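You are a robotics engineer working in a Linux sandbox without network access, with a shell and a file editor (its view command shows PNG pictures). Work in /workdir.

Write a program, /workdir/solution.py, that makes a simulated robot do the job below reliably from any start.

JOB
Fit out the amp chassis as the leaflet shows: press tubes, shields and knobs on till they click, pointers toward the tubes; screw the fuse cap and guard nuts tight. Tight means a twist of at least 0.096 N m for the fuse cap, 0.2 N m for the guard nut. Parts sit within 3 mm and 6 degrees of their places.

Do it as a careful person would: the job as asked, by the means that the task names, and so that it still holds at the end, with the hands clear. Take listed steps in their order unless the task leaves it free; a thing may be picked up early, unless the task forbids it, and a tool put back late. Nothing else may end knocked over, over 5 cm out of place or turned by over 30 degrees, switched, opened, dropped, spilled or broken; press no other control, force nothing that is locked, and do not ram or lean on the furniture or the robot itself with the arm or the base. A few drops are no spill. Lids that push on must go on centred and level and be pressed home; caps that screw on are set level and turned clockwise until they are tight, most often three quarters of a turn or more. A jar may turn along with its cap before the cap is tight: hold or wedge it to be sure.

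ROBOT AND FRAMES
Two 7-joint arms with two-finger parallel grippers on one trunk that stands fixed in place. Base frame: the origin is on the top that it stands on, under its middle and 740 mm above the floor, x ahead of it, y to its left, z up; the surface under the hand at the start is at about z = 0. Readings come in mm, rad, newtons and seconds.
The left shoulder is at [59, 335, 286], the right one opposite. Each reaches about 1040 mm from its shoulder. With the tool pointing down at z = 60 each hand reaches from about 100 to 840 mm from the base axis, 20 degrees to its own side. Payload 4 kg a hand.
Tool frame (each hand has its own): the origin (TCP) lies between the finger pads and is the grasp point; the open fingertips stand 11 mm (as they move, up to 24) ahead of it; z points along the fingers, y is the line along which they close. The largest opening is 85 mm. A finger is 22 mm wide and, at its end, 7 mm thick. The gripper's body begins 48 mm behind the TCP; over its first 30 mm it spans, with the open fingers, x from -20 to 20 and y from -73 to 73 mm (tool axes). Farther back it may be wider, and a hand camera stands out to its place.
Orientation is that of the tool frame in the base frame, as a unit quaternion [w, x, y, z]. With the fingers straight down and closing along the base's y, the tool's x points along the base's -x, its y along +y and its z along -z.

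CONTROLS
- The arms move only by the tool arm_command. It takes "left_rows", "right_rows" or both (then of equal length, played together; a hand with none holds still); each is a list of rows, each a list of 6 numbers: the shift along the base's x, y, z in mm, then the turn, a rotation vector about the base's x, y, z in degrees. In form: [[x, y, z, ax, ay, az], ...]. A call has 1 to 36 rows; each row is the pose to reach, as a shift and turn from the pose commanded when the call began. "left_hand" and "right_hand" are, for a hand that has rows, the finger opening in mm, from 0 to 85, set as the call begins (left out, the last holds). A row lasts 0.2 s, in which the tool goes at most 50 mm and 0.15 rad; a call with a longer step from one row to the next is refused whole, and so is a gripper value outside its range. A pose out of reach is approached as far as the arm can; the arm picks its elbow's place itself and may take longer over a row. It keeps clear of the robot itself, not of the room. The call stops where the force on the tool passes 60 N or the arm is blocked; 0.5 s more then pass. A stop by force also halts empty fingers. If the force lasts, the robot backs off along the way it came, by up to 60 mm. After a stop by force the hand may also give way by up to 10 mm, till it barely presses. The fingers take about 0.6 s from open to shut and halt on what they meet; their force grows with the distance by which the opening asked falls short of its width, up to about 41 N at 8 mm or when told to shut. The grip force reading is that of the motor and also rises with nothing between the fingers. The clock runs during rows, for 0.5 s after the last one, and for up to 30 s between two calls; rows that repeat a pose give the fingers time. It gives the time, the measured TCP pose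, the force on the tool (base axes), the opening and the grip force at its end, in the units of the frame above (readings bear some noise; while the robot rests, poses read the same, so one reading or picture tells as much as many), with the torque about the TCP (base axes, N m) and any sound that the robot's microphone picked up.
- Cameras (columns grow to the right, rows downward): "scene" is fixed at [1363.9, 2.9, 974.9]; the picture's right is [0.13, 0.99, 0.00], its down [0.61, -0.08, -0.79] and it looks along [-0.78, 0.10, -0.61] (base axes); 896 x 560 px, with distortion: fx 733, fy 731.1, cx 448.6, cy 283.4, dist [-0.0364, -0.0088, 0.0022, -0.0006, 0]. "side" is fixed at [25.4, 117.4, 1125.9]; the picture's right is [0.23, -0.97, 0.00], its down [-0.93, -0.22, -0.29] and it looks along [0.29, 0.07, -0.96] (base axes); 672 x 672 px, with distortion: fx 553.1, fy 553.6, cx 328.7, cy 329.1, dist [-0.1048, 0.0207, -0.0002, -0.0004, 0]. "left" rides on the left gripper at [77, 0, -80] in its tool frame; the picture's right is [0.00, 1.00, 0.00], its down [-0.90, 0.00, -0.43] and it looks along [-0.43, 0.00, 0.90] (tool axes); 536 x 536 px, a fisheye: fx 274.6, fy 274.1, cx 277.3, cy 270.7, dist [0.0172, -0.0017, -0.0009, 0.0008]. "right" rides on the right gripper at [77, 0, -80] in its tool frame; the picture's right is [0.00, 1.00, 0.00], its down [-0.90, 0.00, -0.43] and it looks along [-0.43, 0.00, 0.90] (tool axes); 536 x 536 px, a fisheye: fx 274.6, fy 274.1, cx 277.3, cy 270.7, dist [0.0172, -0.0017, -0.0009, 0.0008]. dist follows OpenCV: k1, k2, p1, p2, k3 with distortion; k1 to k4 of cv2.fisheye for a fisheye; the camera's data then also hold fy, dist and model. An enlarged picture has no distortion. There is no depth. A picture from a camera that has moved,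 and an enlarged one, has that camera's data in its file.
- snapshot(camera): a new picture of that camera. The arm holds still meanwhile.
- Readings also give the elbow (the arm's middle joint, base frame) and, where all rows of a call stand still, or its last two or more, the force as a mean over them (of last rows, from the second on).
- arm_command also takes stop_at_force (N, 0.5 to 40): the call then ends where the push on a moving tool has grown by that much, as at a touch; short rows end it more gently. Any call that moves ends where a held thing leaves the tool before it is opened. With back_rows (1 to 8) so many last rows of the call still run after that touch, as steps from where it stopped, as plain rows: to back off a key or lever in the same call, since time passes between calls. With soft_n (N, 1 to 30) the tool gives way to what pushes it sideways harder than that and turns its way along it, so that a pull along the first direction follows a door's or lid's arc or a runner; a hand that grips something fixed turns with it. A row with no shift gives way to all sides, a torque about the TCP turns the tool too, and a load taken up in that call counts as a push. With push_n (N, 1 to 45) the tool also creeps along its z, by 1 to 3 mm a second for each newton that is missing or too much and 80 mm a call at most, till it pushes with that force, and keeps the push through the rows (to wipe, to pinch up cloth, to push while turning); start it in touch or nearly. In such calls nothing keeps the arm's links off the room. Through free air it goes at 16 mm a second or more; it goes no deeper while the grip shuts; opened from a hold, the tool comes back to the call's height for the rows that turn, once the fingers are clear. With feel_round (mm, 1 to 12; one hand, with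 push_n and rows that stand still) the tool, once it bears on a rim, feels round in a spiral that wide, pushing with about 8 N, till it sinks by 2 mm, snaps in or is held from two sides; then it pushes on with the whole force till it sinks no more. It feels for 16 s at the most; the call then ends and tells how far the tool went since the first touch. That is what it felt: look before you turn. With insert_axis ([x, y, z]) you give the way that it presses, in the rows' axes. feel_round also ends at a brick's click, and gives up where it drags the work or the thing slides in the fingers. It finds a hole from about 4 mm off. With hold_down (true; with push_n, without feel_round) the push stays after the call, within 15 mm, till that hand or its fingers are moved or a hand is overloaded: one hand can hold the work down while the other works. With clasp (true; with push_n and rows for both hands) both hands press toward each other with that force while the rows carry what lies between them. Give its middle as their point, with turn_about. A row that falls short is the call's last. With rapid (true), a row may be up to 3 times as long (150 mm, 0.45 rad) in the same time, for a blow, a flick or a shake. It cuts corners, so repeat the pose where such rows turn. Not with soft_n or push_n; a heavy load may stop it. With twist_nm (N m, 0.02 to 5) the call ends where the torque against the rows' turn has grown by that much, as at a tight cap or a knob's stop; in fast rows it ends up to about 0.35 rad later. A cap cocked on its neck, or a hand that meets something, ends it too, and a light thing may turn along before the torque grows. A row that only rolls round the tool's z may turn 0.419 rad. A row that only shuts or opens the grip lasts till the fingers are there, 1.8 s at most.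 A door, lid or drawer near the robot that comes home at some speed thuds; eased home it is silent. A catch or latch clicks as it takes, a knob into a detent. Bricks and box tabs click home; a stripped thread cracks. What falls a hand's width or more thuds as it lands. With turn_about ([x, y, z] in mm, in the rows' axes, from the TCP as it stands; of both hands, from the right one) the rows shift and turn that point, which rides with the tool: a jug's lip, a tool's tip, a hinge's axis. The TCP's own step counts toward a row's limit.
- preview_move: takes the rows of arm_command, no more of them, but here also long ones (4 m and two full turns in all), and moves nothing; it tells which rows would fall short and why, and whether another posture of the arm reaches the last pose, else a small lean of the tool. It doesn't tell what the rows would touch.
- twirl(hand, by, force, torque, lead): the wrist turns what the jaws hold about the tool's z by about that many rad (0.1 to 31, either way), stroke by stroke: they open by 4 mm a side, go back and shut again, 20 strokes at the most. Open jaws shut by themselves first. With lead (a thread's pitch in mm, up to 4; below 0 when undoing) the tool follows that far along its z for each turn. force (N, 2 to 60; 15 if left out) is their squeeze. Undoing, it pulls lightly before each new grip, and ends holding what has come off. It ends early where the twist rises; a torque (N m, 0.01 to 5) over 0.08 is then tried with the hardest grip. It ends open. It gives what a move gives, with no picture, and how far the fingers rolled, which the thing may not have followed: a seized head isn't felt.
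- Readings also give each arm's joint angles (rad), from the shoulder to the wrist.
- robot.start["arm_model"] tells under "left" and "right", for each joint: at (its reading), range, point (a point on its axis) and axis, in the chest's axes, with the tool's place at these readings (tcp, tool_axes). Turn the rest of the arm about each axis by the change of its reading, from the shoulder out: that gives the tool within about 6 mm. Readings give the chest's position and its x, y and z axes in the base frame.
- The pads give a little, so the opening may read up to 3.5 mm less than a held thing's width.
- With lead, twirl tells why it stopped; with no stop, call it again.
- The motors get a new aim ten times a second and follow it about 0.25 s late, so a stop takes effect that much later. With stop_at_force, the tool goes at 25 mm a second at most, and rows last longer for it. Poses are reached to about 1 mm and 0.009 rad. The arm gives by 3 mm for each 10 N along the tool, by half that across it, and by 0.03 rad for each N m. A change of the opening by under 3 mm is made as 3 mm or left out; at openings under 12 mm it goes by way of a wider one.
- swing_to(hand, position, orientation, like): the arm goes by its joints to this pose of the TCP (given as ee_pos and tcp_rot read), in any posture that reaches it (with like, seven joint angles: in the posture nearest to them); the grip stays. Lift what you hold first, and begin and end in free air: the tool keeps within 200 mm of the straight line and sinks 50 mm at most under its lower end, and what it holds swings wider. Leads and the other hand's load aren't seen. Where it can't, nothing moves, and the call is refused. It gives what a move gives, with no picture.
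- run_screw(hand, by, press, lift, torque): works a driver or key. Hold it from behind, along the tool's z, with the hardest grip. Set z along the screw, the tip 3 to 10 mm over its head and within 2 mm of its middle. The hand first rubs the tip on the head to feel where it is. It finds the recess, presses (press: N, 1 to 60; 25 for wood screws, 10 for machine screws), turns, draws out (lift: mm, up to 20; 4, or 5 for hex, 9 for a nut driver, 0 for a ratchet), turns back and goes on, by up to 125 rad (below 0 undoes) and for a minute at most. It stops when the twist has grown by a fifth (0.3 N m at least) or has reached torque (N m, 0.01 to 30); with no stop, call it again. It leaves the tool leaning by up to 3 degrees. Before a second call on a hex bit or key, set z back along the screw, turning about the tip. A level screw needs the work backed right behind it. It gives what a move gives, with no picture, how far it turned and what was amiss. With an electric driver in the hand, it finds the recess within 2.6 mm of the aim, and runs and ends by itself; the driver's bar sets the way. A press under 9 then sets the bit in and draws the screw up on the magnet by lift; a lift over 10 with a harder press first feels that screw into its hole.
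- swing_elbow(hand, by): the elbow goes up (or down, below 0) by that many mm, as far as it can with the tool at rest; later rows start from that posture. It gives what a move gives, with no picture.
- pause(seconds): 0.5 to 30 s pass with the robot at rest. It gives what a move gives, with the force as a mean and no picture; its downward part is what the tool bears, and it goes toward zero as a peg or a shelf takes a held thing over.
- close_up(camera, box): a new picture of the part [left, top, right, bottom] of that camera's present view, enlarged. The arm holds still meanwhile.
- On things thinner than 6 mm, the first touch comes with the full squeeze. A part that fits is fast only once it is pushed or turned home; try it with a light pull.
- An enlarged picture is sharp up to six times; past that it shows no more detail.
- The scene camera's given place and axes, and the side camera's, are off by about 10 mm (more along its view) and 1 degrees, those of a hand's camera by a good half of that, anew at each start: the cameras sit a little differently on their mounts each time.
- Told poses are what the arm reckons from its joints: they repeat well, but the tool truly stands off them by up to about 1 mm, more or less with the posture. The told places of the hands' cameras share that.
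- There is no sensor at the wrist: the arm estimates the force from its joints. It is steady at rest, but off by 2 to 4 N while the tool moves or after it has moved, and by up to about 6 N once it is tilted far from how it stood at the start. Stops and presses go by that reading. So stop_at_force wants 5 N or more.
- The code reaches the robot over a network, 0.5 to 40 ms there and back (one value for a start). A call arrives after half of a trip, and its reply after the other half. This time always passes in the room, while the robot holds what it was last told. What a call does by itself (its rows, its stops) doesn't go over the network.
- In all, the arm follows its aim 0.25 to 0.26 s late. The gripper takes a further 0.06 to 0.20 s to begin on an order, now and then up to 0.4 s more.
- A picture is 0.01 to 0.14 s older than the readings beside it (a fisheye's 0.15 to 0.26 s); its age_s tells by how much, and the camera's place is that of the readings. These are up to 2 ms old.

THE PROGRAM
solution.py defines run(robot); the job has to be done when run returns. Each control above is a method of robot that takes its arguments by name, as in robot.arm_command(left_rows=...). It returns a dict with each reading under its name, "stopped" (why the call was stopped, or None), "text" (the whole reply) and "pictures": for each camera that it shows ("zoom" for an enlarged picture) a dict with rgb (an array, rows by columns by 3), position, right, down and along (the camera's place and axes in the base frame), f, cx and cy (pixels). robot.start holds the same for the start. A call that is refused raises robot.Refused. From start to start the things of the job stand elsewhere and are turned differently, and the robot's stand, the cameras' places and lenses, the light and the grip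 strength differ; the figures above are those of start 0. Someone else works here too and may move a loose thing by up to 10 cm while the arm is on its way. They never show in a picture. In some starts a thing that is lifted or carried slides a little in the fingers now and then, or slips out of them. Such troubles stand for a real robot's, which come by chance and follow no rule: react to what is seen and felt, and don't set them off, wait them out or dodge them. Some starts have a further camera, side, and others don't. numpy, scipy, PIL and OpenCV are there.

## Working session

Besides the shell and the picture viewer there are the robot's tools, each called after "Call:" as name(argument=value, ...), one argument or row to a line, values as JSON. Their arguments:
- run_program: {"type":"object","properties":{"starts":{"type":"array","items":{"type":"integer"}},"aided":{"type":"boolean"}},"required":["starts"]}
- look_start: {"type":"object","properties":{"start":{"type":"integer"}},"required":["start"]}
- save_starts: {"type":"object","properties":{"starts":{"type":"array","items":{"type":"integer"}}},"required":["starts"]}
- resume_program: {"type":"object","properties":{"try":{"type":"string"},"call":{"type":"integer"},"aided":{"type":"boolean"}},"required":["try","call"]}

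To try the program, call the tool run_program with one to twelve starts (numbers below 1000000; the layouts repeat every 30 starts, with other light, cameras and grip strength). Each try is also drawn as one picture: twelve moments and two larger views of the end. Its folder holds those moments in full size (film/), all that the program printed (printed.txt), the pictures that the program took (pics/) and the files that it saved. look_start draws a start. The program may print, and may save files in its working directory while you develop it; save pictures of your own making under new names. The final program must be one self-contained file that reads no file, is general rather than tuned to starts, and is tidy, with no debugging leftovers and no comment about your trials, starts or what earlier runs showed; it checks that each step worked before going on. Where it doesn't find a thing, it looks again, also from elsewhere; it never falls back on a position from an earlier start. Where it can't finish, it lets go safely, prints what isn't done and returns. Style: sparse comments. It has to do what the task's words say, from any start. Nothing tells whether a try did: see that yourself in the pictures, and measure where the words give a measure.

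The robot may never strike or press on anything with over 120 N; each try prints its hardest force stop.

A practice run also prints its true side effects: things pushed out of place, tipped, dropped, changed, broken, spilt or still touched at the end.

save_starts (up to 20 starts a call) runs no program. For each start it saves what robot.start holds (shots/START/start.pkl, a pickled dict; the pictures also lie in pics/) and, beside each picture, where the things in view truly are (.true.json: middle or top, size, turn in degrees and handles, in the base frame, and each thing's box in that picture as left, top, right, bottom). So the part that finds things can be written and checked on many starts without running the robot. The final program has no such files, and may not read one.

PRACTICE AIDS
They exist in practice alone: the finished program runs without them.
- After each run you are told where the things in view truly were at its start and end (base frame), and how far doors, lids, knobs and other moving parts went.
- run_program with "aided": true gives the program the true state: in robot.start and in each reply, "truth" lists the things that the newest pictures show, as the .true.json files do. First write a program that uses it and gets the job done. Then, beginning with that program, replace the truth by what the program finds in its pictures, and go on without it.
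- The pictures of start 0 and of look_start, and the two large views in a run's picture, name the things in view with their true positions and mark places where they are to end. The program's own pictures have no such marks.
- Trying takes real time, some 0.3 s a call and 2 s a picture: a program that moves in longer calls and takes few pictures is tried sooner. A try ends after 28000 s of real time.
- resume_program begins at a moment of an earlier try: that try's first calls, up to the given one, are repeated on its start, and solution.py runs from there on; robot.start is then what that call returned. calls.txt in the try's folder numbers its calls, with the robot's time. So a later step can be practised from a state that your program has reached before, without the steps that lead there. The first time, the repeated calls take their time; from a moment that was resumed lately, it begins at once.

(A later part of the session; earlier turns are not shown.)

```bash
cd /workdir; tail -3 train3.log dev/train3.log 2>/dev/null; ps aux | grep -c train.py; ls; ls dev; wc -l dev/p[0-9]*.py
```

```text
3
data_a.pkl
data_a_hard.pkl
data_b.pkl
data_b_hard.pkl
dev
net0.pkl
net1.pkl
net1b.pkl
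net2.pkl
net3.pkl
net3a.pkl
net3b.pkl
pics
runs
shots
solution.py
sprites1.pkl
sprites2.pkl
start0
train.log
train3.log
view
az.pkl
ba.py
ba2.py
base0.py
build.py
cal.py
chassisX.npy
d.py
db0.pkl
db1.pkl
dry.py
e10.py
e11.py
e12.py
ev.py
exp_common.py
fake.py
fix.pkl
fixfit.py
fx.py
hard.py
held.py
ins.py
lab.py
lab0.py
lab2.py
lay.py
lg.sh
meas.py
mine.py
mont.py
mos.py
mount0.pkl
nn.py
old
old_p2_cam.py
p1_core.py
p2_cam.py
p3_world.py
p4_arm.py
p5_sight.py
p6_plan.py
p7_job.py
pack.py
packb.py
patch.py
picks.py
poses0.pkl
relab.py
relab2.py
rig0.py
rp.py
s.py
scenes.pkl
scenes0.py
scenes_old.pkl
scr.py
shapes.pkl
show.sh
slide.py
sub.py
sv.py
syn.py
train.py
truth.py
tumble.py
val.py
x1.py
x2.py
  185 dev/p1_core.py
    6 dev/p2_cam.py
  172 dev/p3_world.py
  266 dev/p4_arm.py
  287 dev/p5_sight.py
  251 dev/p6_plan.py
  448 dev/p7_job.py
 1615 total
```

```bash
cd /workdir; tail -3 train3.log; cat dev/p1_core.py dev/p2_cam.py dev/p3_world.py
```

```text
33999 9550 209.9 8.5 33.7 6.1 11.2 7.7 24.7 9.4 5.6 6.0 10.9 8.1 14.0 7.1 12.4 15.9 5.5 5.2 3.8 14.4
34499 9657 226.2 12.9 39.6 11.4 15.5 8.0 22.3 6.7 5.0 4.8 11.2 4.0 10.5 6.5 14.8 16.3 7.9 8.2 4.2 16.5
34999 9761 226.0 15.1 37.8 8.4 16.3 10.6 21.8 6.9 4.7 10.0 10.8 6.5 9.4 5.4 11.2 18.3 9.9 4.5 1.7 16.7
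import base64
import collections
import contextlib
import functools
import io
import itertools
import lzma
import re

import cv2
import numpy as np
from scipy.spatial.transform import Rotation
from scipy.special import expit

cv2.setNumThreads(1)
UP = np.array([0.0, 0.0, 1.0])
DOWN = np.diag([-1.0, 1.0, -1.0])
HANDS = ("left", "right")


class Trouble(Exception):
    """A step did not work."""


# ---------------------------------------------------------------- frames

def vec(*a):
    return np.array(a, float)


def unit(v):
    return v / (np.linalg.norm(v, axis=-1, keepdims=True) + 1e-12)


def norm(v):
    return np.linalg.norm(v, axis=-1)


def turn(axis, degrees=None):
    v = np.asarray(axis, float) if degrees is None else unit(np.asarray(axis, float)) * np.radians(degrees)
    return Rotation.from_rotvec(v).as_matrix()


def rotvec(R):
    return Rotation.from_matrix(R).as_rotvec()


def frame(p=(0, 0, 0), R=None):
    T = np.eye(4)
    T[:3, 3] = p
    if R is not None:
        T[:3, :3] = R
    return T


def flat_frame(x, y, yaw, z=0.0):
    return frame((x, y, z), turn(UP, yaw))


def inv(T):
    return frame(-T[:3, :3].T @ T[:3, 3], T[:3, :3].T)


def apply(T, P):
    return np.asarray(P, float) @ T[:3, :3].T + T[:3, 3]


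def shifted(T, d):
    return frame(T[:3, 3] + d, T[:3, :3])


def tool_frame(p, z, y):
    z = unit(z)
    y = unit(y - z * (y @ z))
    return frame(p, np.column_stack([np.cross(y, z), y, z]))


def axis_frame(p, z):
    return tool_frame(p, z, np.cross(z, UP) if abs(z[2]) < 0.95 * norm(z) else vec(0, 1, 0))


def angle(a, b):
    return np.degrees(np.arccos(np.clip(np.sum(unit(a) * unit(b), -1), -1, 1)))


def yaw_of(T):
    return np.degrees(np.arctan2(T[1, 0], T[0, 0]))


def wrap(degrees):
    return (degrees + 180.0) % 360.0 - 180.0


def blend(A, B, s):
    return frame(A[:3, 3] + s * (B[:3, 3] - A[:3, 3]), turn(s * rotvec(B[:3, :3] @ A[:3, :3].T)) @ A[:3, :3])


def spin(axis, a):
    """Rotation matrices about the y (1) or z (2) axis for an array of angles."""
    R = np.zeros(np.shape(a) + (3, 3))
    i, j = (0, 1) if axis == 2 else (2, 0)
    R[..., axis, axis] = 1
    R[..., i, i] = R[..., j, j] = np.cos(a)
    R[..., j, i] = np.sin(a)
    R[..., i, j] = -np.sin(a)
    return R


# ---------------------------------------------------------------- kinematics

class Kinematics:
    """A shoulder-elbow-wrist arm, from the model that the robot tells."""

    def __init__(self, model, chest):
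        P = np.array(model["point"] + [model["tcp"]], float) + chest
        A = unit(np.array(model["axis"], float))
        tool = np.array(model["tool_axes"], float).T
        for i in range(7):
            R = turn(-A[i] * model["at"][i])
            P[i + 1:] = (P[i + 1:] - P[i]) @ R.T + P[i]
            A[i + 1:] = A[i + 1:] @ R.T
            tool = R @ tool
        self.kind = np.abs(A).argmax(1)
        self.sign = np.sign(A[np.arange(7), self.kind])
        self.base, self.links, self.tool = P[0], np.diff(P, axis=0), np.round(tool)
        self.shoulder = vec(P[0, 0], P[0, 1], P[1, 2])
        self.upper, self.fore, self.hand = P[3, 2] - P[1, 2], P[5, 2] - P[3, 2], P[7, 2] - P[5, 2]
        self.low, self.high = np.array(model["range"]).T
        self.high[3] += 0.06

    def forward(self, q):
        """Points on the joints and the TCP, joint axes and the tool's axes; q may be a batch."""
        q = np.asarray(q, float)
        R = np.broadcast_to(np.eye(3), q.shape[:-1] + (3, 3))
        P, A = [np.broadcast_to(self.base, q.shape[:-1] + (3,))], []
        for i in range(7):
            A.append(R[..., self.kind[i]] * self.sign[i])
            R = R @ spin(self.kind[i], self.sign[i] * q[..., i])
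            P.append(P[-1] + R @ self.links[i])
        return np.stack(P, -2), np.stack(A, -2), R @ self.tool

    def slack(self, q):
        return np.minimum(q - self.low, self.high - q).min(-1)

    def track(self, q, T, rounds=4):
        """The postures nearest to q that put the tool at T."""
        q = np.array(q, float)
        for _ in range(rounds):
            P, A, R = self.forward(q)
            J = np.concatenate([np.cross(A, P[..., 7:, :] - P[..., :7, :]) / 300, A], -1)
            e = np.concatenate([(T[:3, 3] - P[..., 7, :]) / 300,
                                np.cross(R.swapaxes(-1, -2), T[:3, :3].T).sum(-2) / 2], -1)
            q += (J @ np.linalg.solve(J.swapaxes(-1, -2) @ J + 1e-4 * np.eye(6), e[..., None]))[..., 0]
        return q, norm(e) < 0.01

    def spans(self, T):
        """Whether the wrist of a tool pose is neither too near the shoulder nor too far from it."""
        d = norm(T[..., :3, 3] - self.hand * T[..., :3, 2] - self.shoulder)
        return (d > 255) & (d < self.upper + self.fore - 8)

    def postures(self, T, swivels=(0, -20, 20, -40, 40, -60, 60, -80, 80)):
        """Postures within the joint limits for a tool pose, and how far their elbows swing out."""
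        if not self.spans(T):
            return np.zeros((0, 7)), np.zeros(0)
        reach = T[:3, 3] - self.hand * T[:3, 2] - self.shoulder
        d = norm(reach)
        along = (self.upper ** 2 - self.fore ** 2 + d * d) / (2 * d)
        n = reach / d
        a = unit(UP - n * n[2])
        s = np.radians(np.array(swivels, float))[:, None]
        elbow = along * n + np.sqrt(self.upper ** 2 - along ** 2) * (a * np.cos(s) + np.cross(n, a) * np.sin(s))
        u, f = unit(elbow), unit(reach - elbow)
        out = []
        for b1, b2 in itertools.product((1, -1), (1, -1)):
            q1, q2 = np.arctan2(b1 * u[:, 1], b1 * u[:, 0]), b1 * np.arccos(u[:, 2])
            R = spin(2, q1) @ spin(1, q2)
            g = np.einsum("nji,nj->ni", R, f)
            q3, q4 = np.arctan2(g[:, 1], g[:, 0]), np.arccos(np.clip(g[:, 2], -1, 1))
            M = (R @ spin(2, q3) @ spin(1, q4)).swapaxes(1, 2) @ T[:3, :3] @ self.tool.T
            q5, q6 = np.arctan2(b2 * M[:, 1, 2], b2 * M[:, 0, 2]), b2 * np.arccos(np.clip(M[:, 2, 2], -1, 1))
            q7 = np.arctan2(b2 * M[:, 2, 1], -b2 * M[:, 2, 0])
            out.append(np.column_stack([q1, q2, q3, q4, q5, q6, q7]) * self.sign)
        q, swing = np.concatenate(out), np.tile(np.abs(s[:, 0]), 4)
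        ok = self.slack(q) > 0.1
        return q[ok], swing[ok]


# ---------------------------------------------------------------- cameras

MOUNT = frame((77, 0, -80), np.column_stack([(0, 1, 0), unit(vec(-0.9026, 0, -0.4305)), unit(vec(-0.4305, 0, 0.9026))]))
AIM = -0.14


# ---------------------------------------------------------------- things

def box(x0, x1, y0, y1, z0, z1):
    return (x0 + x1) / 2, (y0 + y1) / 2, (z0 + z1) / 2, (x1 - x0) / 2, (y1 - y0) / 2, (z1 - z0) / 2, 0


def post(z0, z1, r, x=0, y=0):
    return x, y, (z0 + z1) / 2, 0, 0, (z1 - z0) / 2, r


def ring(r, n, z=0.0, x=0.0, y=0.0):
    a = np.arange(n) * 2 * np.pi / n
    return np.column_stack([x + r * np.cos(a), y + r * np.sin(a), np.full(n, z)])


def lathe(*profile, at=(0, 0)):
    return np.vstack([ring(r, 24, z, *at) for z, r in profile])


def plate(x0, x1, y0, y1, z):
    corners = np.array([(x0, y0, z), (x1, y0, z), (x1, y1, z), (x0, y1, z)], float)
    return np.linspace(corners, np.roll(corners, 1, 0), 12, endpoint=False).reshape(-1, 3)


DECK = 54
OCTALS, COLLARS = [(58, 114), (58, 62), (58, 10)], [(-16, 45), (-16, 105), (-16, 165)]
STUDS, SHAFTS, HOLDER = [(58, 184), (58, -60)], [(-78, -80), (-78, -15), (-78, 50)], (-72, -160)

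# A part's frame has its origin in its foot and z toward its top; a knob points along x.
# The leaflet's frame has z out of its face and x up the sheet.
SOLIDS = {
    "power tube": [post(0, 13, 10), post(13, 37, 16.5), post(37, 86, 15), post(86, 94, 10)],
    "rectifier": [post(0, 13, 10), post(13, 52, 16.5), post(52, 80, 19), post(80, 103, 13)],
    "preamp tube": [post(0, 6, 6.5), post(6, 51, 10.5), post(51, 59, 6)],
    "shield": [post(0, 62.5, 16)],
    "guard nut": [post(0, 4, 7.5), post(4, 13, 12.5)],
    "fuse cap": [post(0, 23, 12.2)],
    "fuse": [post(0, 32, 3)],
    "knob": [post(0, 12, 11.5), post(0, 15, 10), box(-13, 6, -5.6, 5.6, 12, 21), box(6, 19, -3.5, 3.5, 1, 21)],
    "guard": [box(-23, 23, -85, 85, 100, 115), box(-23, 23, 82, 85, 0, 115), box(-23, 23, -85, -82, 0, 115),
              box(-23, 23, 85, 138, 0, 2), box(-23, 23, -138, -85, 0, 2)],
    "chassis": [box(-105, 105, -210, 210, 0, DECK), box(18, 71, -198, -116, DECK, 129), box(-2, 91, -185, -129, DECK, 116),
                box(-30, -9, -97, -39, DECK, 105), box(-44, 5, -88, -48, DECK, 96),
                post(DECK, 68, 10, *HOLDER), post(68, 75, 6.5, *HOLDER),
                post(DECK, 64, 7, -72, -193), *[post(DECK, 68, 17, *s) for s in OCTALS],
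                *[post(DECK, 72, 13, *s) for s in COLLARS], *[post(DECK, 74, 3, *s) for s in STUDS],
                *[post(DECK, 70, 3, *s) for s in SHAFTS]],
    "tube tray": [box(-108, 108, -98, 98, 0, 8), box(-30, 88, -95, 95, 8, 24)],
    "parts tray": [box(-143, 143, -93, 93, 0, 8), post(8, 21, 9, 30, 65)],
    "cable tray": [box(-183, 183, -59, 59, 0, 8), box(-130, 130, -50, 50, 8, 13),
                   box(-172, -130, -55, 55, 8, 21), box(130, 172, -55, 55, 8, 21)],
    "bin": [box(-154, 154, -68, 68, 0, 100)],
    "leaflet": [box(-5, 305, -212, 212, -165, 0)],
    "table": [box(-2000, 2000, -2000, 2000, -100, 0)],
    "room": [box(-900, -330, -1500, 1500, 0, 1500), box(900, 1500, -1500, 1500, 0, 1500),
             box(-900, 1500, 950, 1500, 0, 1500), box(-900, 1500, -1500, -950, 0, 1500)],
    "unseen": [box(60, 900, -900, 900, 0, 135), box(470, 900, -900, 900, 0, 200), box(510, 900, -900, 900, 0, 285)],
    "trunk": [post(0, 100, 46, 5), box(-130, 45, -40, 40, 80, 140), box(-170, 0, -30, 30, 140, 700)],
}

POINTER = np.array([(x, s * y, 21) for x, y in ((-13, 5.3), (0, 5.6), (19, 1.2)) for s in (-1, 1)])

# What the network outlines of each thing: its layer, and points whose hull is the outline.
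PIECES = {
    "power tube": [("power", lathe((13, 16.3), (37, 16.3), (80, 14.7), (90, 10), (94, 3))), ("foot", lathe((1, 10), (13, 10)))],
    "rectifier": [("rectifier", lathe((13, 16.3), (66.5, 18.8), (76.5, 17), (93.5, 12), (99.5, 8), (103, 2))),
                  ("foot", lathe((1, 10), (13, 10)))],
    "preamp tube": [("preamp", lathe((6, 8), (8.5, 10.5), (46.5, 10.5), (51.5, 8), (55, 3))), ("foot", lathe((0, 6.5), (14, 6.5)))],
    "shield": [("shield", lathe((0, 15.7), (59, 15.7), (62.5, 14))), ("foot", lathe((0, 15.7), (13, 15.7))),
               ("top", lathe((62.5, 14)))],
    "guard nut": [("nut", lathe((4, 12.5), (13, 12.5))), ("foot", lathe((0, 7.5), (4, 7.5))), ("top", lathe((13, 12.5)))],
    "fuse cap": [("cap", lathe((0, 12), (23, 12.2))), ("foot", lathe((0, 12), (5, 12))), ("top", lathe((23, 11.5)))],
    "fuse": [("fuse", lathe((0, 3.2), (32, 3.2)))],
    "knob": [("knob", np.vstack([POINTER, POINTER[:4] - 9 * UP, POINTER[4:] - 20 * UP])), ("foot", lathe((0, 11.5), (12, 11.5))),
             ("top", POINTER)],
    "guard": [("guard", plate(-23, 23, -85, 85, 115)), ("flange", plate(-23, 23, 85, 138, 1.5)),
              ("flange", plate(-23, 23, -138, -85, 1.5))],
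    "chassis": [("deck", plate(-105, 105, -210, 210, DECK)),
                *[("socket", lathe((56.2, 19.6), (68, 14), at=s)) for s in OCTALS],
                *[("socket", lathe((55, 17.6), (72, 13), at=s)) for s in COLLARS],
                *[("socket", lathe((55, 9), (70, 5), at=s)) for s in SHAFTS],
                *[("socket", lathe((55, 4.5), (74, 4.5), at=s)) for s in STUDS],
                ("socket", lathe((55, 10), (66, 10), (75, 6.4), at=HOLDER))],
    "tube tray": [("felt", plate(-105, 105, -95, 95, 8)), ("block", plate(-30.3, 88.3, -95, 95, 23))],
    "parts tray": [("felt", plate(-140, 140, -90, 90, 8))],
    "cable tray": [("felt", plate(-180, 180, -56, 56, 8))],
    "bin": [("bin", plate(-151, 151, -64, 64, 83))],
    "leaflet": [("leaflet", plate(0, 301.5, -210.6, 210.6, 0))],
}
PARTS = {"power tube": 2, "rectifier": 1, "guard": 1, "guard nut": 2, "preamp tube": 3, "shield": 3, "fuse": 1, "fuse cap": 1, "knob": 3}
LAYERS = list(dict.fromkeys(layer for pieces in PIECES.values() for layer, _ in pieces)) + ["core"]
LEAFLET = frame((0, 0, 4.7), turn((0, 1, 0), -60.1))


class Thing:
    """Boxes and upright cylinders in a frame."""

    def __init__(self, kind, pose, solids=None):
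        self.kind, self.pose = kind, pose
        self.solids = S = np.array(solids or SOLIDS[kind], float)
        half = S[:, 3:6] + S[:, 6:] * (1, 1, 0)
        self.lows, self.highs = S[:, :3] - half, S[:, :3] + half
        self.low, self.high = self.lows.min(0), self.highs.max(0)

    @property
    def middle(self):
        return apply(self.pose, (0, 0, self.high[2] / 2))

    @property
    def axis(self):
        return self.pose[:3, 2]

    def bound(self, P):
        """The points in the thing's frame, and a lower bound on their distance."""
        L = (P - self.pose[:3, 3]) @ self.pose[:3, :3]
        out = np.maximum(self.low - L, L - self.high)
        return L, np.maximum(np.maximum(out[..., 0], out[..., 1]), out[..., 2])

    def distance(self, P, reach=90):
        """Signed distance of points, exact up to reach."""
        L, d = self.bound(P)
        near = d < reach
        if near.any():
            L, most = L[near], np.max(reach)
            S = self.solids[np.maximum(self.lows - L.max(0), L.min(0) - self.highs).max(1) < most, :, None]
            x, y, z = (np.abs(L[:, i] - S[:, i]) - S[:, 3 + i] for i in range(3))
            side = np.sqrt(np.maximum(x, 0) ** 2 + np.maximum(y, 0) ** 2) + np.minimum(np.maximum(x, y), 0) - S[:, 6]
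            outside = np.sqrt(np.maximum(side, 0) ** 2 + np.maximum(z, 0) ** 2)
            d[near] = (outside + np.minimum(np.maximum(side, z), 0)).min(0, initial=most)
        return d

    def skin(self):
        """Points on the surface, in the thing's frame."""
        out = []
        for x, y, z, a, b, c, r in self.solids:
            steps = [np.linspace(-h, h, int(h / 9) + 2) for h in (a, b, c)]
            flat = ring(r, 8) if r else list(itertools.product(*steps[:2]))
            out += [(x + p[0], y + p[1], z + h) for p in flat for h in steps[2]]
        return np.array(out)


def clearance(P, radii, things, reach=25):
    """The least gap between sets of balls and the things, exact up to reach."""
    gap = np.full(P.shape[:-2], float(reach))
    centre = P.mean(-2)
    size = (norm(P - centre[..., None, :]) + radii).max(-1)
    for thing in things:
        near = thing.bound(centre)[1] < size + reach
        if near.any():
            gap[near] = np.minimum(gap[near], (thing.distance(P[near], reach + radii) - radii).min(-1))
    return gap


def tip(width):
    """How far the fingertips stand ahead of the TCP."""
    return np.sqrt(57.5 ** 2 - (width / 2 - 5.7) ** 2) - 33


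@functools.lru_cache(64)
def hand_balls(width):
    """The gripper as rows of x, y, z and radius in the tool frame."""
    w, t = width / 2, tip(width)
    finger = [(x, w + y, t - z, 0) for x in (-11, -4, 4, 11) for y in (0, 7.5) for z in (0, 6, 13, 21, 30)]
    for a, b, x, r in (((w + 7, t - 12), (w + 7, t - 32), 6, 5.5), ((w + 14, t - 39), (w + 24, t - 47), 8, 8),
                       ((w + 24, t - 47), (53 + 0.24 * w, -62 - 0.56 * w), 8, 9), ((w + 4, t - 48), (13, -62), 12, 7.5)):
        finger += [(s * x, *p, r) for p in np.linspace(a, b, 3) for s in (-1, 1)]
    finger += [(0, 23, -68, 20), (0, 36, -88, 20), (-42, 5, -98.4, 14), (-42, 5, -108, 14), (58, 28, -155, 22)]
    body = [(0, 0, -68, 20), (80, 0, -94, 22), (80, 0, -104, 22), (50, 0, -112, 15), (58, 0, -155, 22),
            *[(*p, 12) for p in ring(28, 8, -111)], *[(0, 0, z, 42) for z in (-140, -170, -200)]]
    return np.vstack([finger, np.array(finger) * (1, -1, 1, 1), body])
```

```bash
cd /workdir; cat dev/p5_sight.py
```

```text
# ---------------------------------------------------------------- sight

# A small U-Net that marks, for each layer, the pixels inside that layer's outlines.
# Each step has a kind (fold down, residual, up, plain, output), a kernel size and a number of channels.
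NETWORK = [("d", 3, 24), ("r", 3, 24), ("d", 1, 40), ("r", 3, 40), ("d", 1, 64), ("r", 3, 64), ("d", 1, 80),
           ("r", 3, 80), ("r", 3, 80), ("r", 3, 80), ("u", 1, 64), ("r", 3, 64), ("r", 3, 64), ("u", 1, 40),
           ("r", 3, 40), ("r", 3, 40), ("p", 1, 72), ("o", 1, len(LAYERS))]


def quarter_turn(n):
    """How n channels trade places when the picture turns by a quarter."""
    k = np.arange(n)
    return np.where((k < 8) | (n < 20), k, k // 4 * 4 + (k + 1) % 4)


@functools.cache
def weights():
    """Kernels and biases; weights that a quarter turn maps onto each other are stored once."""
    data, out, before = io.BytesIO(lzma.decompress(base64.b85decode("".join(WEIGHTS.split())))), [], 3
    for kind, size, n in NETWORK:
        order = quarter_turn(before)
        if kind == "d":
            order = np.rot90(np.arange(4 * before).reshape(2, 2, before))[..., order].ravel()
        index = first = np.arange(size * size * len(order) * n).reshape(size, size, -1, n)
        for _ in range(3):
            index = np.rot90(index)[:, :, order][..., quarter_turn(n)]
            first = np.minimum(first, index)
        slot = np.unique(first.ravel(), return_inverse=True)[1].reshape(size * size, -1, n)
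        scale, *bias = np.frombuffer(data.read(4 * n + 4), "<f4")
        out.append((np.frombuffer(data.read(slot.max() + 1), np.int8)[slot] * scale, np.array(bias)))
        before = n
    return out


def segment(rgb):
    x, skips = np.sqrt(rgb.astype(np.float32) / 255) * 4 - 2, []
    for (kind, size, n), (kernel, bias) in zip(NETWORK, weights()):
        if kind == "d":
            skips.append(x)
            x = np.dstack([x[i::2, j::2] for i in (0, 1) for j in (0, 1)])
        side = len(x)
        wide = side + size - 1
        flat = np.pad(x, ((size // 2, size // 2 + 1), (size // 2, size // 2), (0, 0))).reshape(-1, x.shape[2])
        y = bias + sum(flat[k // size * wide + k % size:][:side * wide] @ w for k, w in enumerate(kernel))
        y = y.reshape(side, wide, n)[:, :side]
        if kind == "u":
            x = cv2.resize(y, None, fx=2, fy=2) + skips.pop()
        else:
            x = y if kind == "o" else np.maximum(y + x if kind == "r" else y, 0)
    return dict(zip(LAYERS, np.ascontiguousarray(x.transpose(2, 0, 1))))


class View:
    """The network's layers for one enlarged picture, with the poses of the tool and its camera."""

    def __init__(self, rgb, f, centre, tool, mount, depth, width, grain=0.85):
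        side = 16 * round(len(rgb) * np.clip(depth / f / grain, 0.2, 1.6) / 16)
        self.finer = functools.cache(lambda: type(self)(rgb, f, centre, tool, mount, depth, width, 0.47)) if depth / f < 0.7 else None
        self.layers = segment(cv2.resize(rgb, (side, side), interpolation=cv2.INTER_AREA if side < len(rgb) else cv2.INTER_LINEAR))
        self.size = side // 4
        self.f, self.c = f * self.size / len(rgb), centre * self.size / len(rgb) - 0.5
        self.tool, self.pose = tool, tool @ mount
        balls = hand_balls(round(min(width, 85)))
        balls = balls[(balls[:, 2] > -100) & (np.abs(balls[:, 0]) < 30)]
        P = apply(tool, balls[:, :3])
        uv, r = self.project(P), (balls[:, 3] + 6) * self.f / self.depth(P)
        rise = r[:, None] ** 2 - (np.arange(self.size) - uv[:, :1]) ** 2
        self.hand_top = np.where(rise > 0, uv[:, 1:] - np.sqrt(np.abs(rise)), self.size).min(0)

    def suited(self, kind):
        return self.finer() if kind in SMALL and self.finer else self

    @property
    def eye(self):
        return self.pose[:3, 3]

    def depth(self, P):
        return (P - self.eye) @ self.pose[:3, 2]

    def project(self, P):
        X = (P - self.eye) @ self.pose[:3, :3]
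        return X[..., :2] / np.maximum(X[..., 2:], 0.1) * self.f + self.c

    def rays(self, uv):
        return np.insert((uv - self.c) / self.f, 2, 1, -1) @ self.pose[:3, :3].T

    def shows(self, uv, past_hand=False):
        inside = (np.abs(uv - self.size / 2 + 0.5) < self.size / 2 - 2).all(-1)
        return inside & (past_hand | (uv[..., 1] < self.hand_top[np.clip(uv[..., 0], 0, self.size - 1).astype(int)]))

    def chance(self, layer, uv):
        flat = uv.reshape(-1, 2).astype(np.float32)
        grid = np.resize(flat, (len(flat) // 256 + 1, 256, 2))
        logit = cv2.remap(self.layers[layer], grid, None, cv2.INTER_LINEAR, borderMode=cv2.BORDER_REPLICATE)
        return expit(logit.ravel()[:len(flat)].reshape(uv.shape[:-1]))

    def edges(self, thing, reach, past_hand=False):
        """Rows along each outline: a point, its outward way, how far out the edge lies, its weight and the most it could weigh."""
        rows = [np.zeros((0, 9))]
        for layer, points in PIECES[thing.kind]:
            P = apply(thing.pose, points)
            P = P[self.depth(P) > 30]
            uv = self.project(P)
            if len(P) < 3 or not self.shows(uv, True).any():
                continue
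            a = cv2.convexHull(uv.astype(np.float32), returnPoints=False)[:, 0]
            b = np.roll(a, -1)
            length = norm(uv[b] - uv[a])
            end = np.cumsum(length)
            s = np.arange(0.5, end[-1], max(1.5, end[-1] / 90))
            k = np.searchsorted(end, s)
            X = P[b[k]] + (P[a[k]] - P[b[k]]) * ((end[k] - s) / length[k])[:, None]
            at, normal, mm = self.project(X), unit(uv[b] - uv[a])[k, ::-1] * (1, -1), self.depth(X) / self.f
            steps = np.linspace(-1, 1, 17) * np.maximum(reach / mm, 2)[:, None]
            chance = self.chance(layer, at[:, None] + normal[:, None] * steps[..., None])
            drop = np.maximum(-np.diff(chance), 0)
            peak = drop ** 3 + 1e-15
            offset = np.sum(peak * (steps[:, 1:] + steps[:, :-1]) / 2, 1) / peak.sum(1)
            clear = np.minimum(2.2 * drop.max(1) / (steps[:, 1] - steps[:, 0]), drop.sum(1))
            outward = np.column_stack([normal, -np.sum(normal * (at - self.c), 1) / self.f]) @ self.pose[:3, :3].T
            trust = np.full(len(X), LAYER_TRUST.get(layer, 1))
            rows.append(np.column_stack([X, outward, offset * mm, trust * clear ** 2, trust])[self.shows(at, past_hand)])
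        return rows


SWELL, FAINT, SURE = 3, 0.15, 0.3
LAYER_TRUST = {"foot": 0.5, "top": 0.7, "deck": 0.15}
SMALL = ("guard nut", "fuse cap", "fuse", "knob")
FREE, FLAT = vec(30, 30, 30, 1, 1, 1), vec(30, 30, 0.01, 1e-5, 1e-5, 1)


def nudged(T, step, about):
    R = turn(step[3:])
    return frame(about + step[:3] + R @ (T[:3, 3] - about), R @ T[:3, :3])


def fit(thing, views, spread=FREE, axes=np.eye(3), reaches=(9, 7, 5, 4, 3, 3), past_hand=False, arm=None):
    """Move the thing onto its outlines, by about the spread at most (mm and rad, in the axes); with an arm, also find its camera's mount."""
    prior = 1 / np.r_[spread, vec(10, 10, 10, 0.02, 0.02, 0.02) if arm else np.full(6, 1e-7)] ** 2
    total = np.zeros(12)
    for reach in reaches:
        middle, blocks = thing.middle, []
        for view in views:
            for rows in view.edges(thing, reach, past_hand):
                X, m, R, weight = rows[:, :3], rows[:, 3:6], view.tool[:3, :3], rows[:, 7:8]
                J = np.hstack([m @ axes, np.cross(X - middle, m) @ axes, -m @ R, -np.cross(X - view.eye, m) @ R, rows[:, 6:7]])
                # An outline may come out a little too wide or too narrow all round.
                blocks.append(np.hstack([J - (weight * J).sum(0) / (weight.sum() + SWELL), weight]))
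        J, offset, weight = np.split(np.vstack(blocks), (12, 13), 1)
        step = np.zeros((12, 1))
        for scale in (reach, reach / 3, reach / 6):
            W = J * weight / (1 + ((offset - J @ step) / scale) ** 2)
            step = np.linalg.solve(W.T @ J + np.diag(prior), W.T @ offset - (prior * total)[:, None])
        step = step[:, 0]
        total += step
        thing.pose = nudged(thing.pose, np.r_[axes @ step[:3], axes @ step[3:6]], middle)
        if arm:
            arm.mount = nudged(arm.mount, step[6:], arm.mount[:3, 3])
            for view in views:
                view.pose = view.tool @ arm.mount
    thing.sureness = np.mean(sorted(match(thing, view, past_hand) for view in views)[-np.clip(len(views) // 2, 2, 4):])
    return thing


def match(thing, view, past_hand=False):
    """The share of the thing's outline that the view bears out."""
    offset, weight, most = np.vstack(view.edges(thing, 3, past_hand))[:, 6:].T
    return np.sum(weight * np.exp(-(offset / 2) ** 2)) / (most.sum() + 2)


def evidence(views, layer, P):
    """How far the views agree that the points lie within the layer, from -1 to 1."""
    total, seen = 0, 0.3
    for view in views:
        uv = view.project(P)
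        shown = view.shows(uv)
        total, seen = total + shown * (2 * view.chance(layer, uv) - 1), seen + shown
    return total / seen


def find_flat(kind, views, floor=0, others=()):
    """Where a thing that stands flat fits best, seen from above, and not on one of the others."""
    grid = np.dstack([*np.meshgrid(np.arange(0, 760, 6), np.arange(-900, 900, 6)), np.zeros((300, 127))])
    rest, layers = LEAFLET if kind == "leaflet" else frame((0, 0, floor)), collections.defaultdict(list)
    for layer, points in PIECES[kind]:
        layers[layer].append(apply(rest, points[points[:, 0] < 90] if kind == "leaflet" else points))
    taken, best = sum(other.distance(grid + 4 * UP) < 0 for other in others), (0, None)
    maps = {layer: evidence(views, layer, grid + UP * pieces[0][:, 2].mean()) for layer, pieces in layers.items()}
    maps = {layer: np.float32(np.where(taken, -0.5, seen + 0.5 * (seen != 0))) for layer, seen in maps.items()}
    for yaw in range(-90, 270 if kind in ("chassis", "tube tray") else 90, 5):
        score = 0
        for layer, pieces in layers.items():
            stamp = np.zeros((101, 101), np.float32)
            for P in pieces:
                cv2.fillConvexPoly(stamp, cv2.convexHull(np.int32((P @ turn(UP, -yaw))[:, :2] / 6 + 50.5)), 1)
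            stamp = (2 * stamp - cv2.dilate(stamp, np.ones((5, 5)))) / np.sqrt(stamp.sum())
            score = score + cv2.filter2D(maps[layer], -1, stamp, borderType=cv2.BORDER_CONSTANT)
        if score.max() > best[0]:
            best = score.max(), flat_frame(*grid.reshape(-1, 3)[score.argmax(), :2], yaw) @ rest
    return Thing(kind, best[1]) if best[0] > 0.5 else None


def contrast(kind, p, R, views, depth):
    """For a batch of middles and turns of a part, how much more its layers hold that far inside its outlines than outside."""
    ways, middle, total = ring(1, 24)[:, :2], Thing(kind, np.eye(4)).middle, 0
    for (layer, points), view in itertools.product(PIECES[kind], views):
        uv = view.project((points[::1 + len(points) // 48] - middle) @ R.swapaxes(1, 2) + p[:, None])
        rim = np.take_along_axis(uv, (uv @ ways[::2].T).argmax(1)[..., None], 1).repeat(2, 1)
        rim, step = (rim + np.roll(rim, -1, 1)) / 2, ways * max(depth * view.f / view.depth(p[0]), 0.8)
        drop = view.chance(layer, rim - step) - view.chance(layer, rim + step)
        total = total + LAYER_TRUST.get(layer, 1) * (drop * view.shows(rim)).mean(1)
    return total


def search(kind, centre, views):
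    """The part, with its middle near the centre, that the views bear out best."""
    rng, middle = np.random.default_rng(0), Thing(kind, np.eye(4)).middle
    resting = [spin(2, np.radians(np.arange(0, 360, 20))) @ spin(1, np.radians(lean)) for lean, _ in RESTS[kind]]
    R = np.vstack([*resting, Rotation.random(200, rng).as_matrix()])
    R = R[np.argsort(-contrast(kind, np.tile(centre, (len(R), 1)), R, views, 4))]
    seeds = []
    for r in R:
        seeds += [r] * all(angle(r.T, other.T)[2 * (kind != "knob"):].max() > 35 for other in seeds[:12])
    p, R = np.tile(centre, (len(seeds[:12]), 1)), np.array(seeds[:12])
    for size, kept in ((1, 8), (0.7, 6), (0.5, 4), (0.35, 3), (0.25, 3)):
        noise = rng.normal(size=(len(p), 24, 6)) * size * (np.arange(24) > 0)[:, None]
        p, R = (p[:, None] + noise[..., :3] * (1.5, 1.5, 3)).reshape(-1, 3), turn(0.2 * noise[..., 3:].reshape(-1, 3)) @ R.repeat(24, 0)
        score = contrast(kind, p, R, views, 1.5 + 2 * size).reshape(-1, 24)
        best = (score.argmax(1) + 24 * np.arange(len(score)))[np.argsort(-score.max(1))[:kept]]
        p, R = p[best], R[best]
    parts = [fit(Thing(kind, frame(at - r @ middle, r)), views, reaches=(6, 4, 3, 3, 3)) for at, r in zip(p, R)]
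    part = max(parts, key=lambda part: part.sureness + 0.02 * part.axis[2])
    if kind == "fuse" and part.axis[2] < 0:
        part.pose = part.pose @ frame(2 * middle, DOWN)
    return part


# How a part rests: its lean, and the height of its middle over what it rests on.
RESTS = {"power tube": [(0, 49), (93.4, 16.2)], "rectifier": [(0, 53.8), (89.5, 17.2)], "preamp tube": [(0, 39), (90, 10.4)],
         "shield": [(0, 31.2), (90, 15.9)], "guard nut": [(0, 6.6), (90, 12.3)], "fuse cap": [(0, 11.6), (90, 12.1)],
         "fuse": [(0, 16), (90, 3.1)], "knob": [(0, 10.6)]}
STANDING = ("shield", "guard nut", "fuse cap", "knob", "guard")


def at_rest(part, views, ground):
    """The part put down exactly on the table, the felt or the deck, if it can be there and the views agree."""
    lean, options = angle(part.axis, UP), []
    for (rest, height), floor in itertools.product(RESTS[part.kind], (0, 8, DECK)):
        if abs(lean - rest) < 22 and abs(floor + height - part.middle[2]) < 7:
            step = np.r_[0, 0, floor + height - part.middle[2], unit(np.cross(UP, part.axis)) * np.radians(rest - lean)]
            exact = fit(Thing(part.kind, nudged(part.pose, step, part.middle)), views, FLAT, reaches=(4, 3, 3))
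            free = clearance(apply(exact.pose, exact.skin())[None], 0, ground)[0] > -3
            borne = clearance(exact.middle + ring(3, 6, -height)[:, None], 0, ground).max() < 1.5
            stable = free and borne if rest or part.kind in STANDING else floor == 8
            options += [exact] * bool(stable and exact.sureness > (0.93 if abs(lean - rest) > 8 else 0.85) * part.sureness)
    return max(options, key=lambda option: option.sureness, default=part)


def find_parts(kind, views, ground):
    """The parts of a kind that two or more of the views show."""
    if kind == "guard":
        guard = find_flat(kind, views, 8)
        guard = guard and fit(guard, views, vec(30, 30, 9, 0.02, 0.02, 1), reaches=(18, 12, 8, 5, 4, 3))
        return [guard] if guard and guard.sureness > FAINT else []
    layer, heights, views = PIECES[kind][0][0], np.arange(2, 170, 1.5)[:, None], [view.suited(kind) for view in views]
    P = [np.zeros((0, 3))]
    for view in views:
        heat = expit(view.layers["core"]) * expit(view.layers[layer])
        uv = np.argwhere((heat > 0.08) & (heat == cv2.dilate(heat, np.ones((5, 5)))))[:, ::-1]
        P += [view.eye + ray * (heights - view.eye[2]) / min(ray[2], -0.3) for ray in view.rays(uv[view.shows(uv)])]
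    P = np.vstack(P)
    if not len(P):
        return []
    uv = np.array([view.project(P) for view in views])
    shown = np.array([view.shows(at) for view, at in zip(views, uv)])
    votes = np.array([np.sqrt(view.chance("core", at) * view.chance(layer, at)) for view, at in zip(views, uv)]) * shown
    found = []
    while (support := (votes.sum(0) - votes.max(0)) * (votes.sum(0) > 0.3 * shown.sum(0))).max() > 0.3:
        best = support.argmax()
        near = [views[k] for rank, k in enumerate(np.argsort(-votes[:, best])[:6]) if rank < 2 or votes[k, best] > 0.15]
        part = at_rest(search(kind, P[best], near), near, ground)
        votes *= norm(uv - uv[:, best:best + 1]) > 3.5
        if part.sureness > FAINT:
            found.append(part)
    return sorted(found, key=lambda part: -part.sureness)
```

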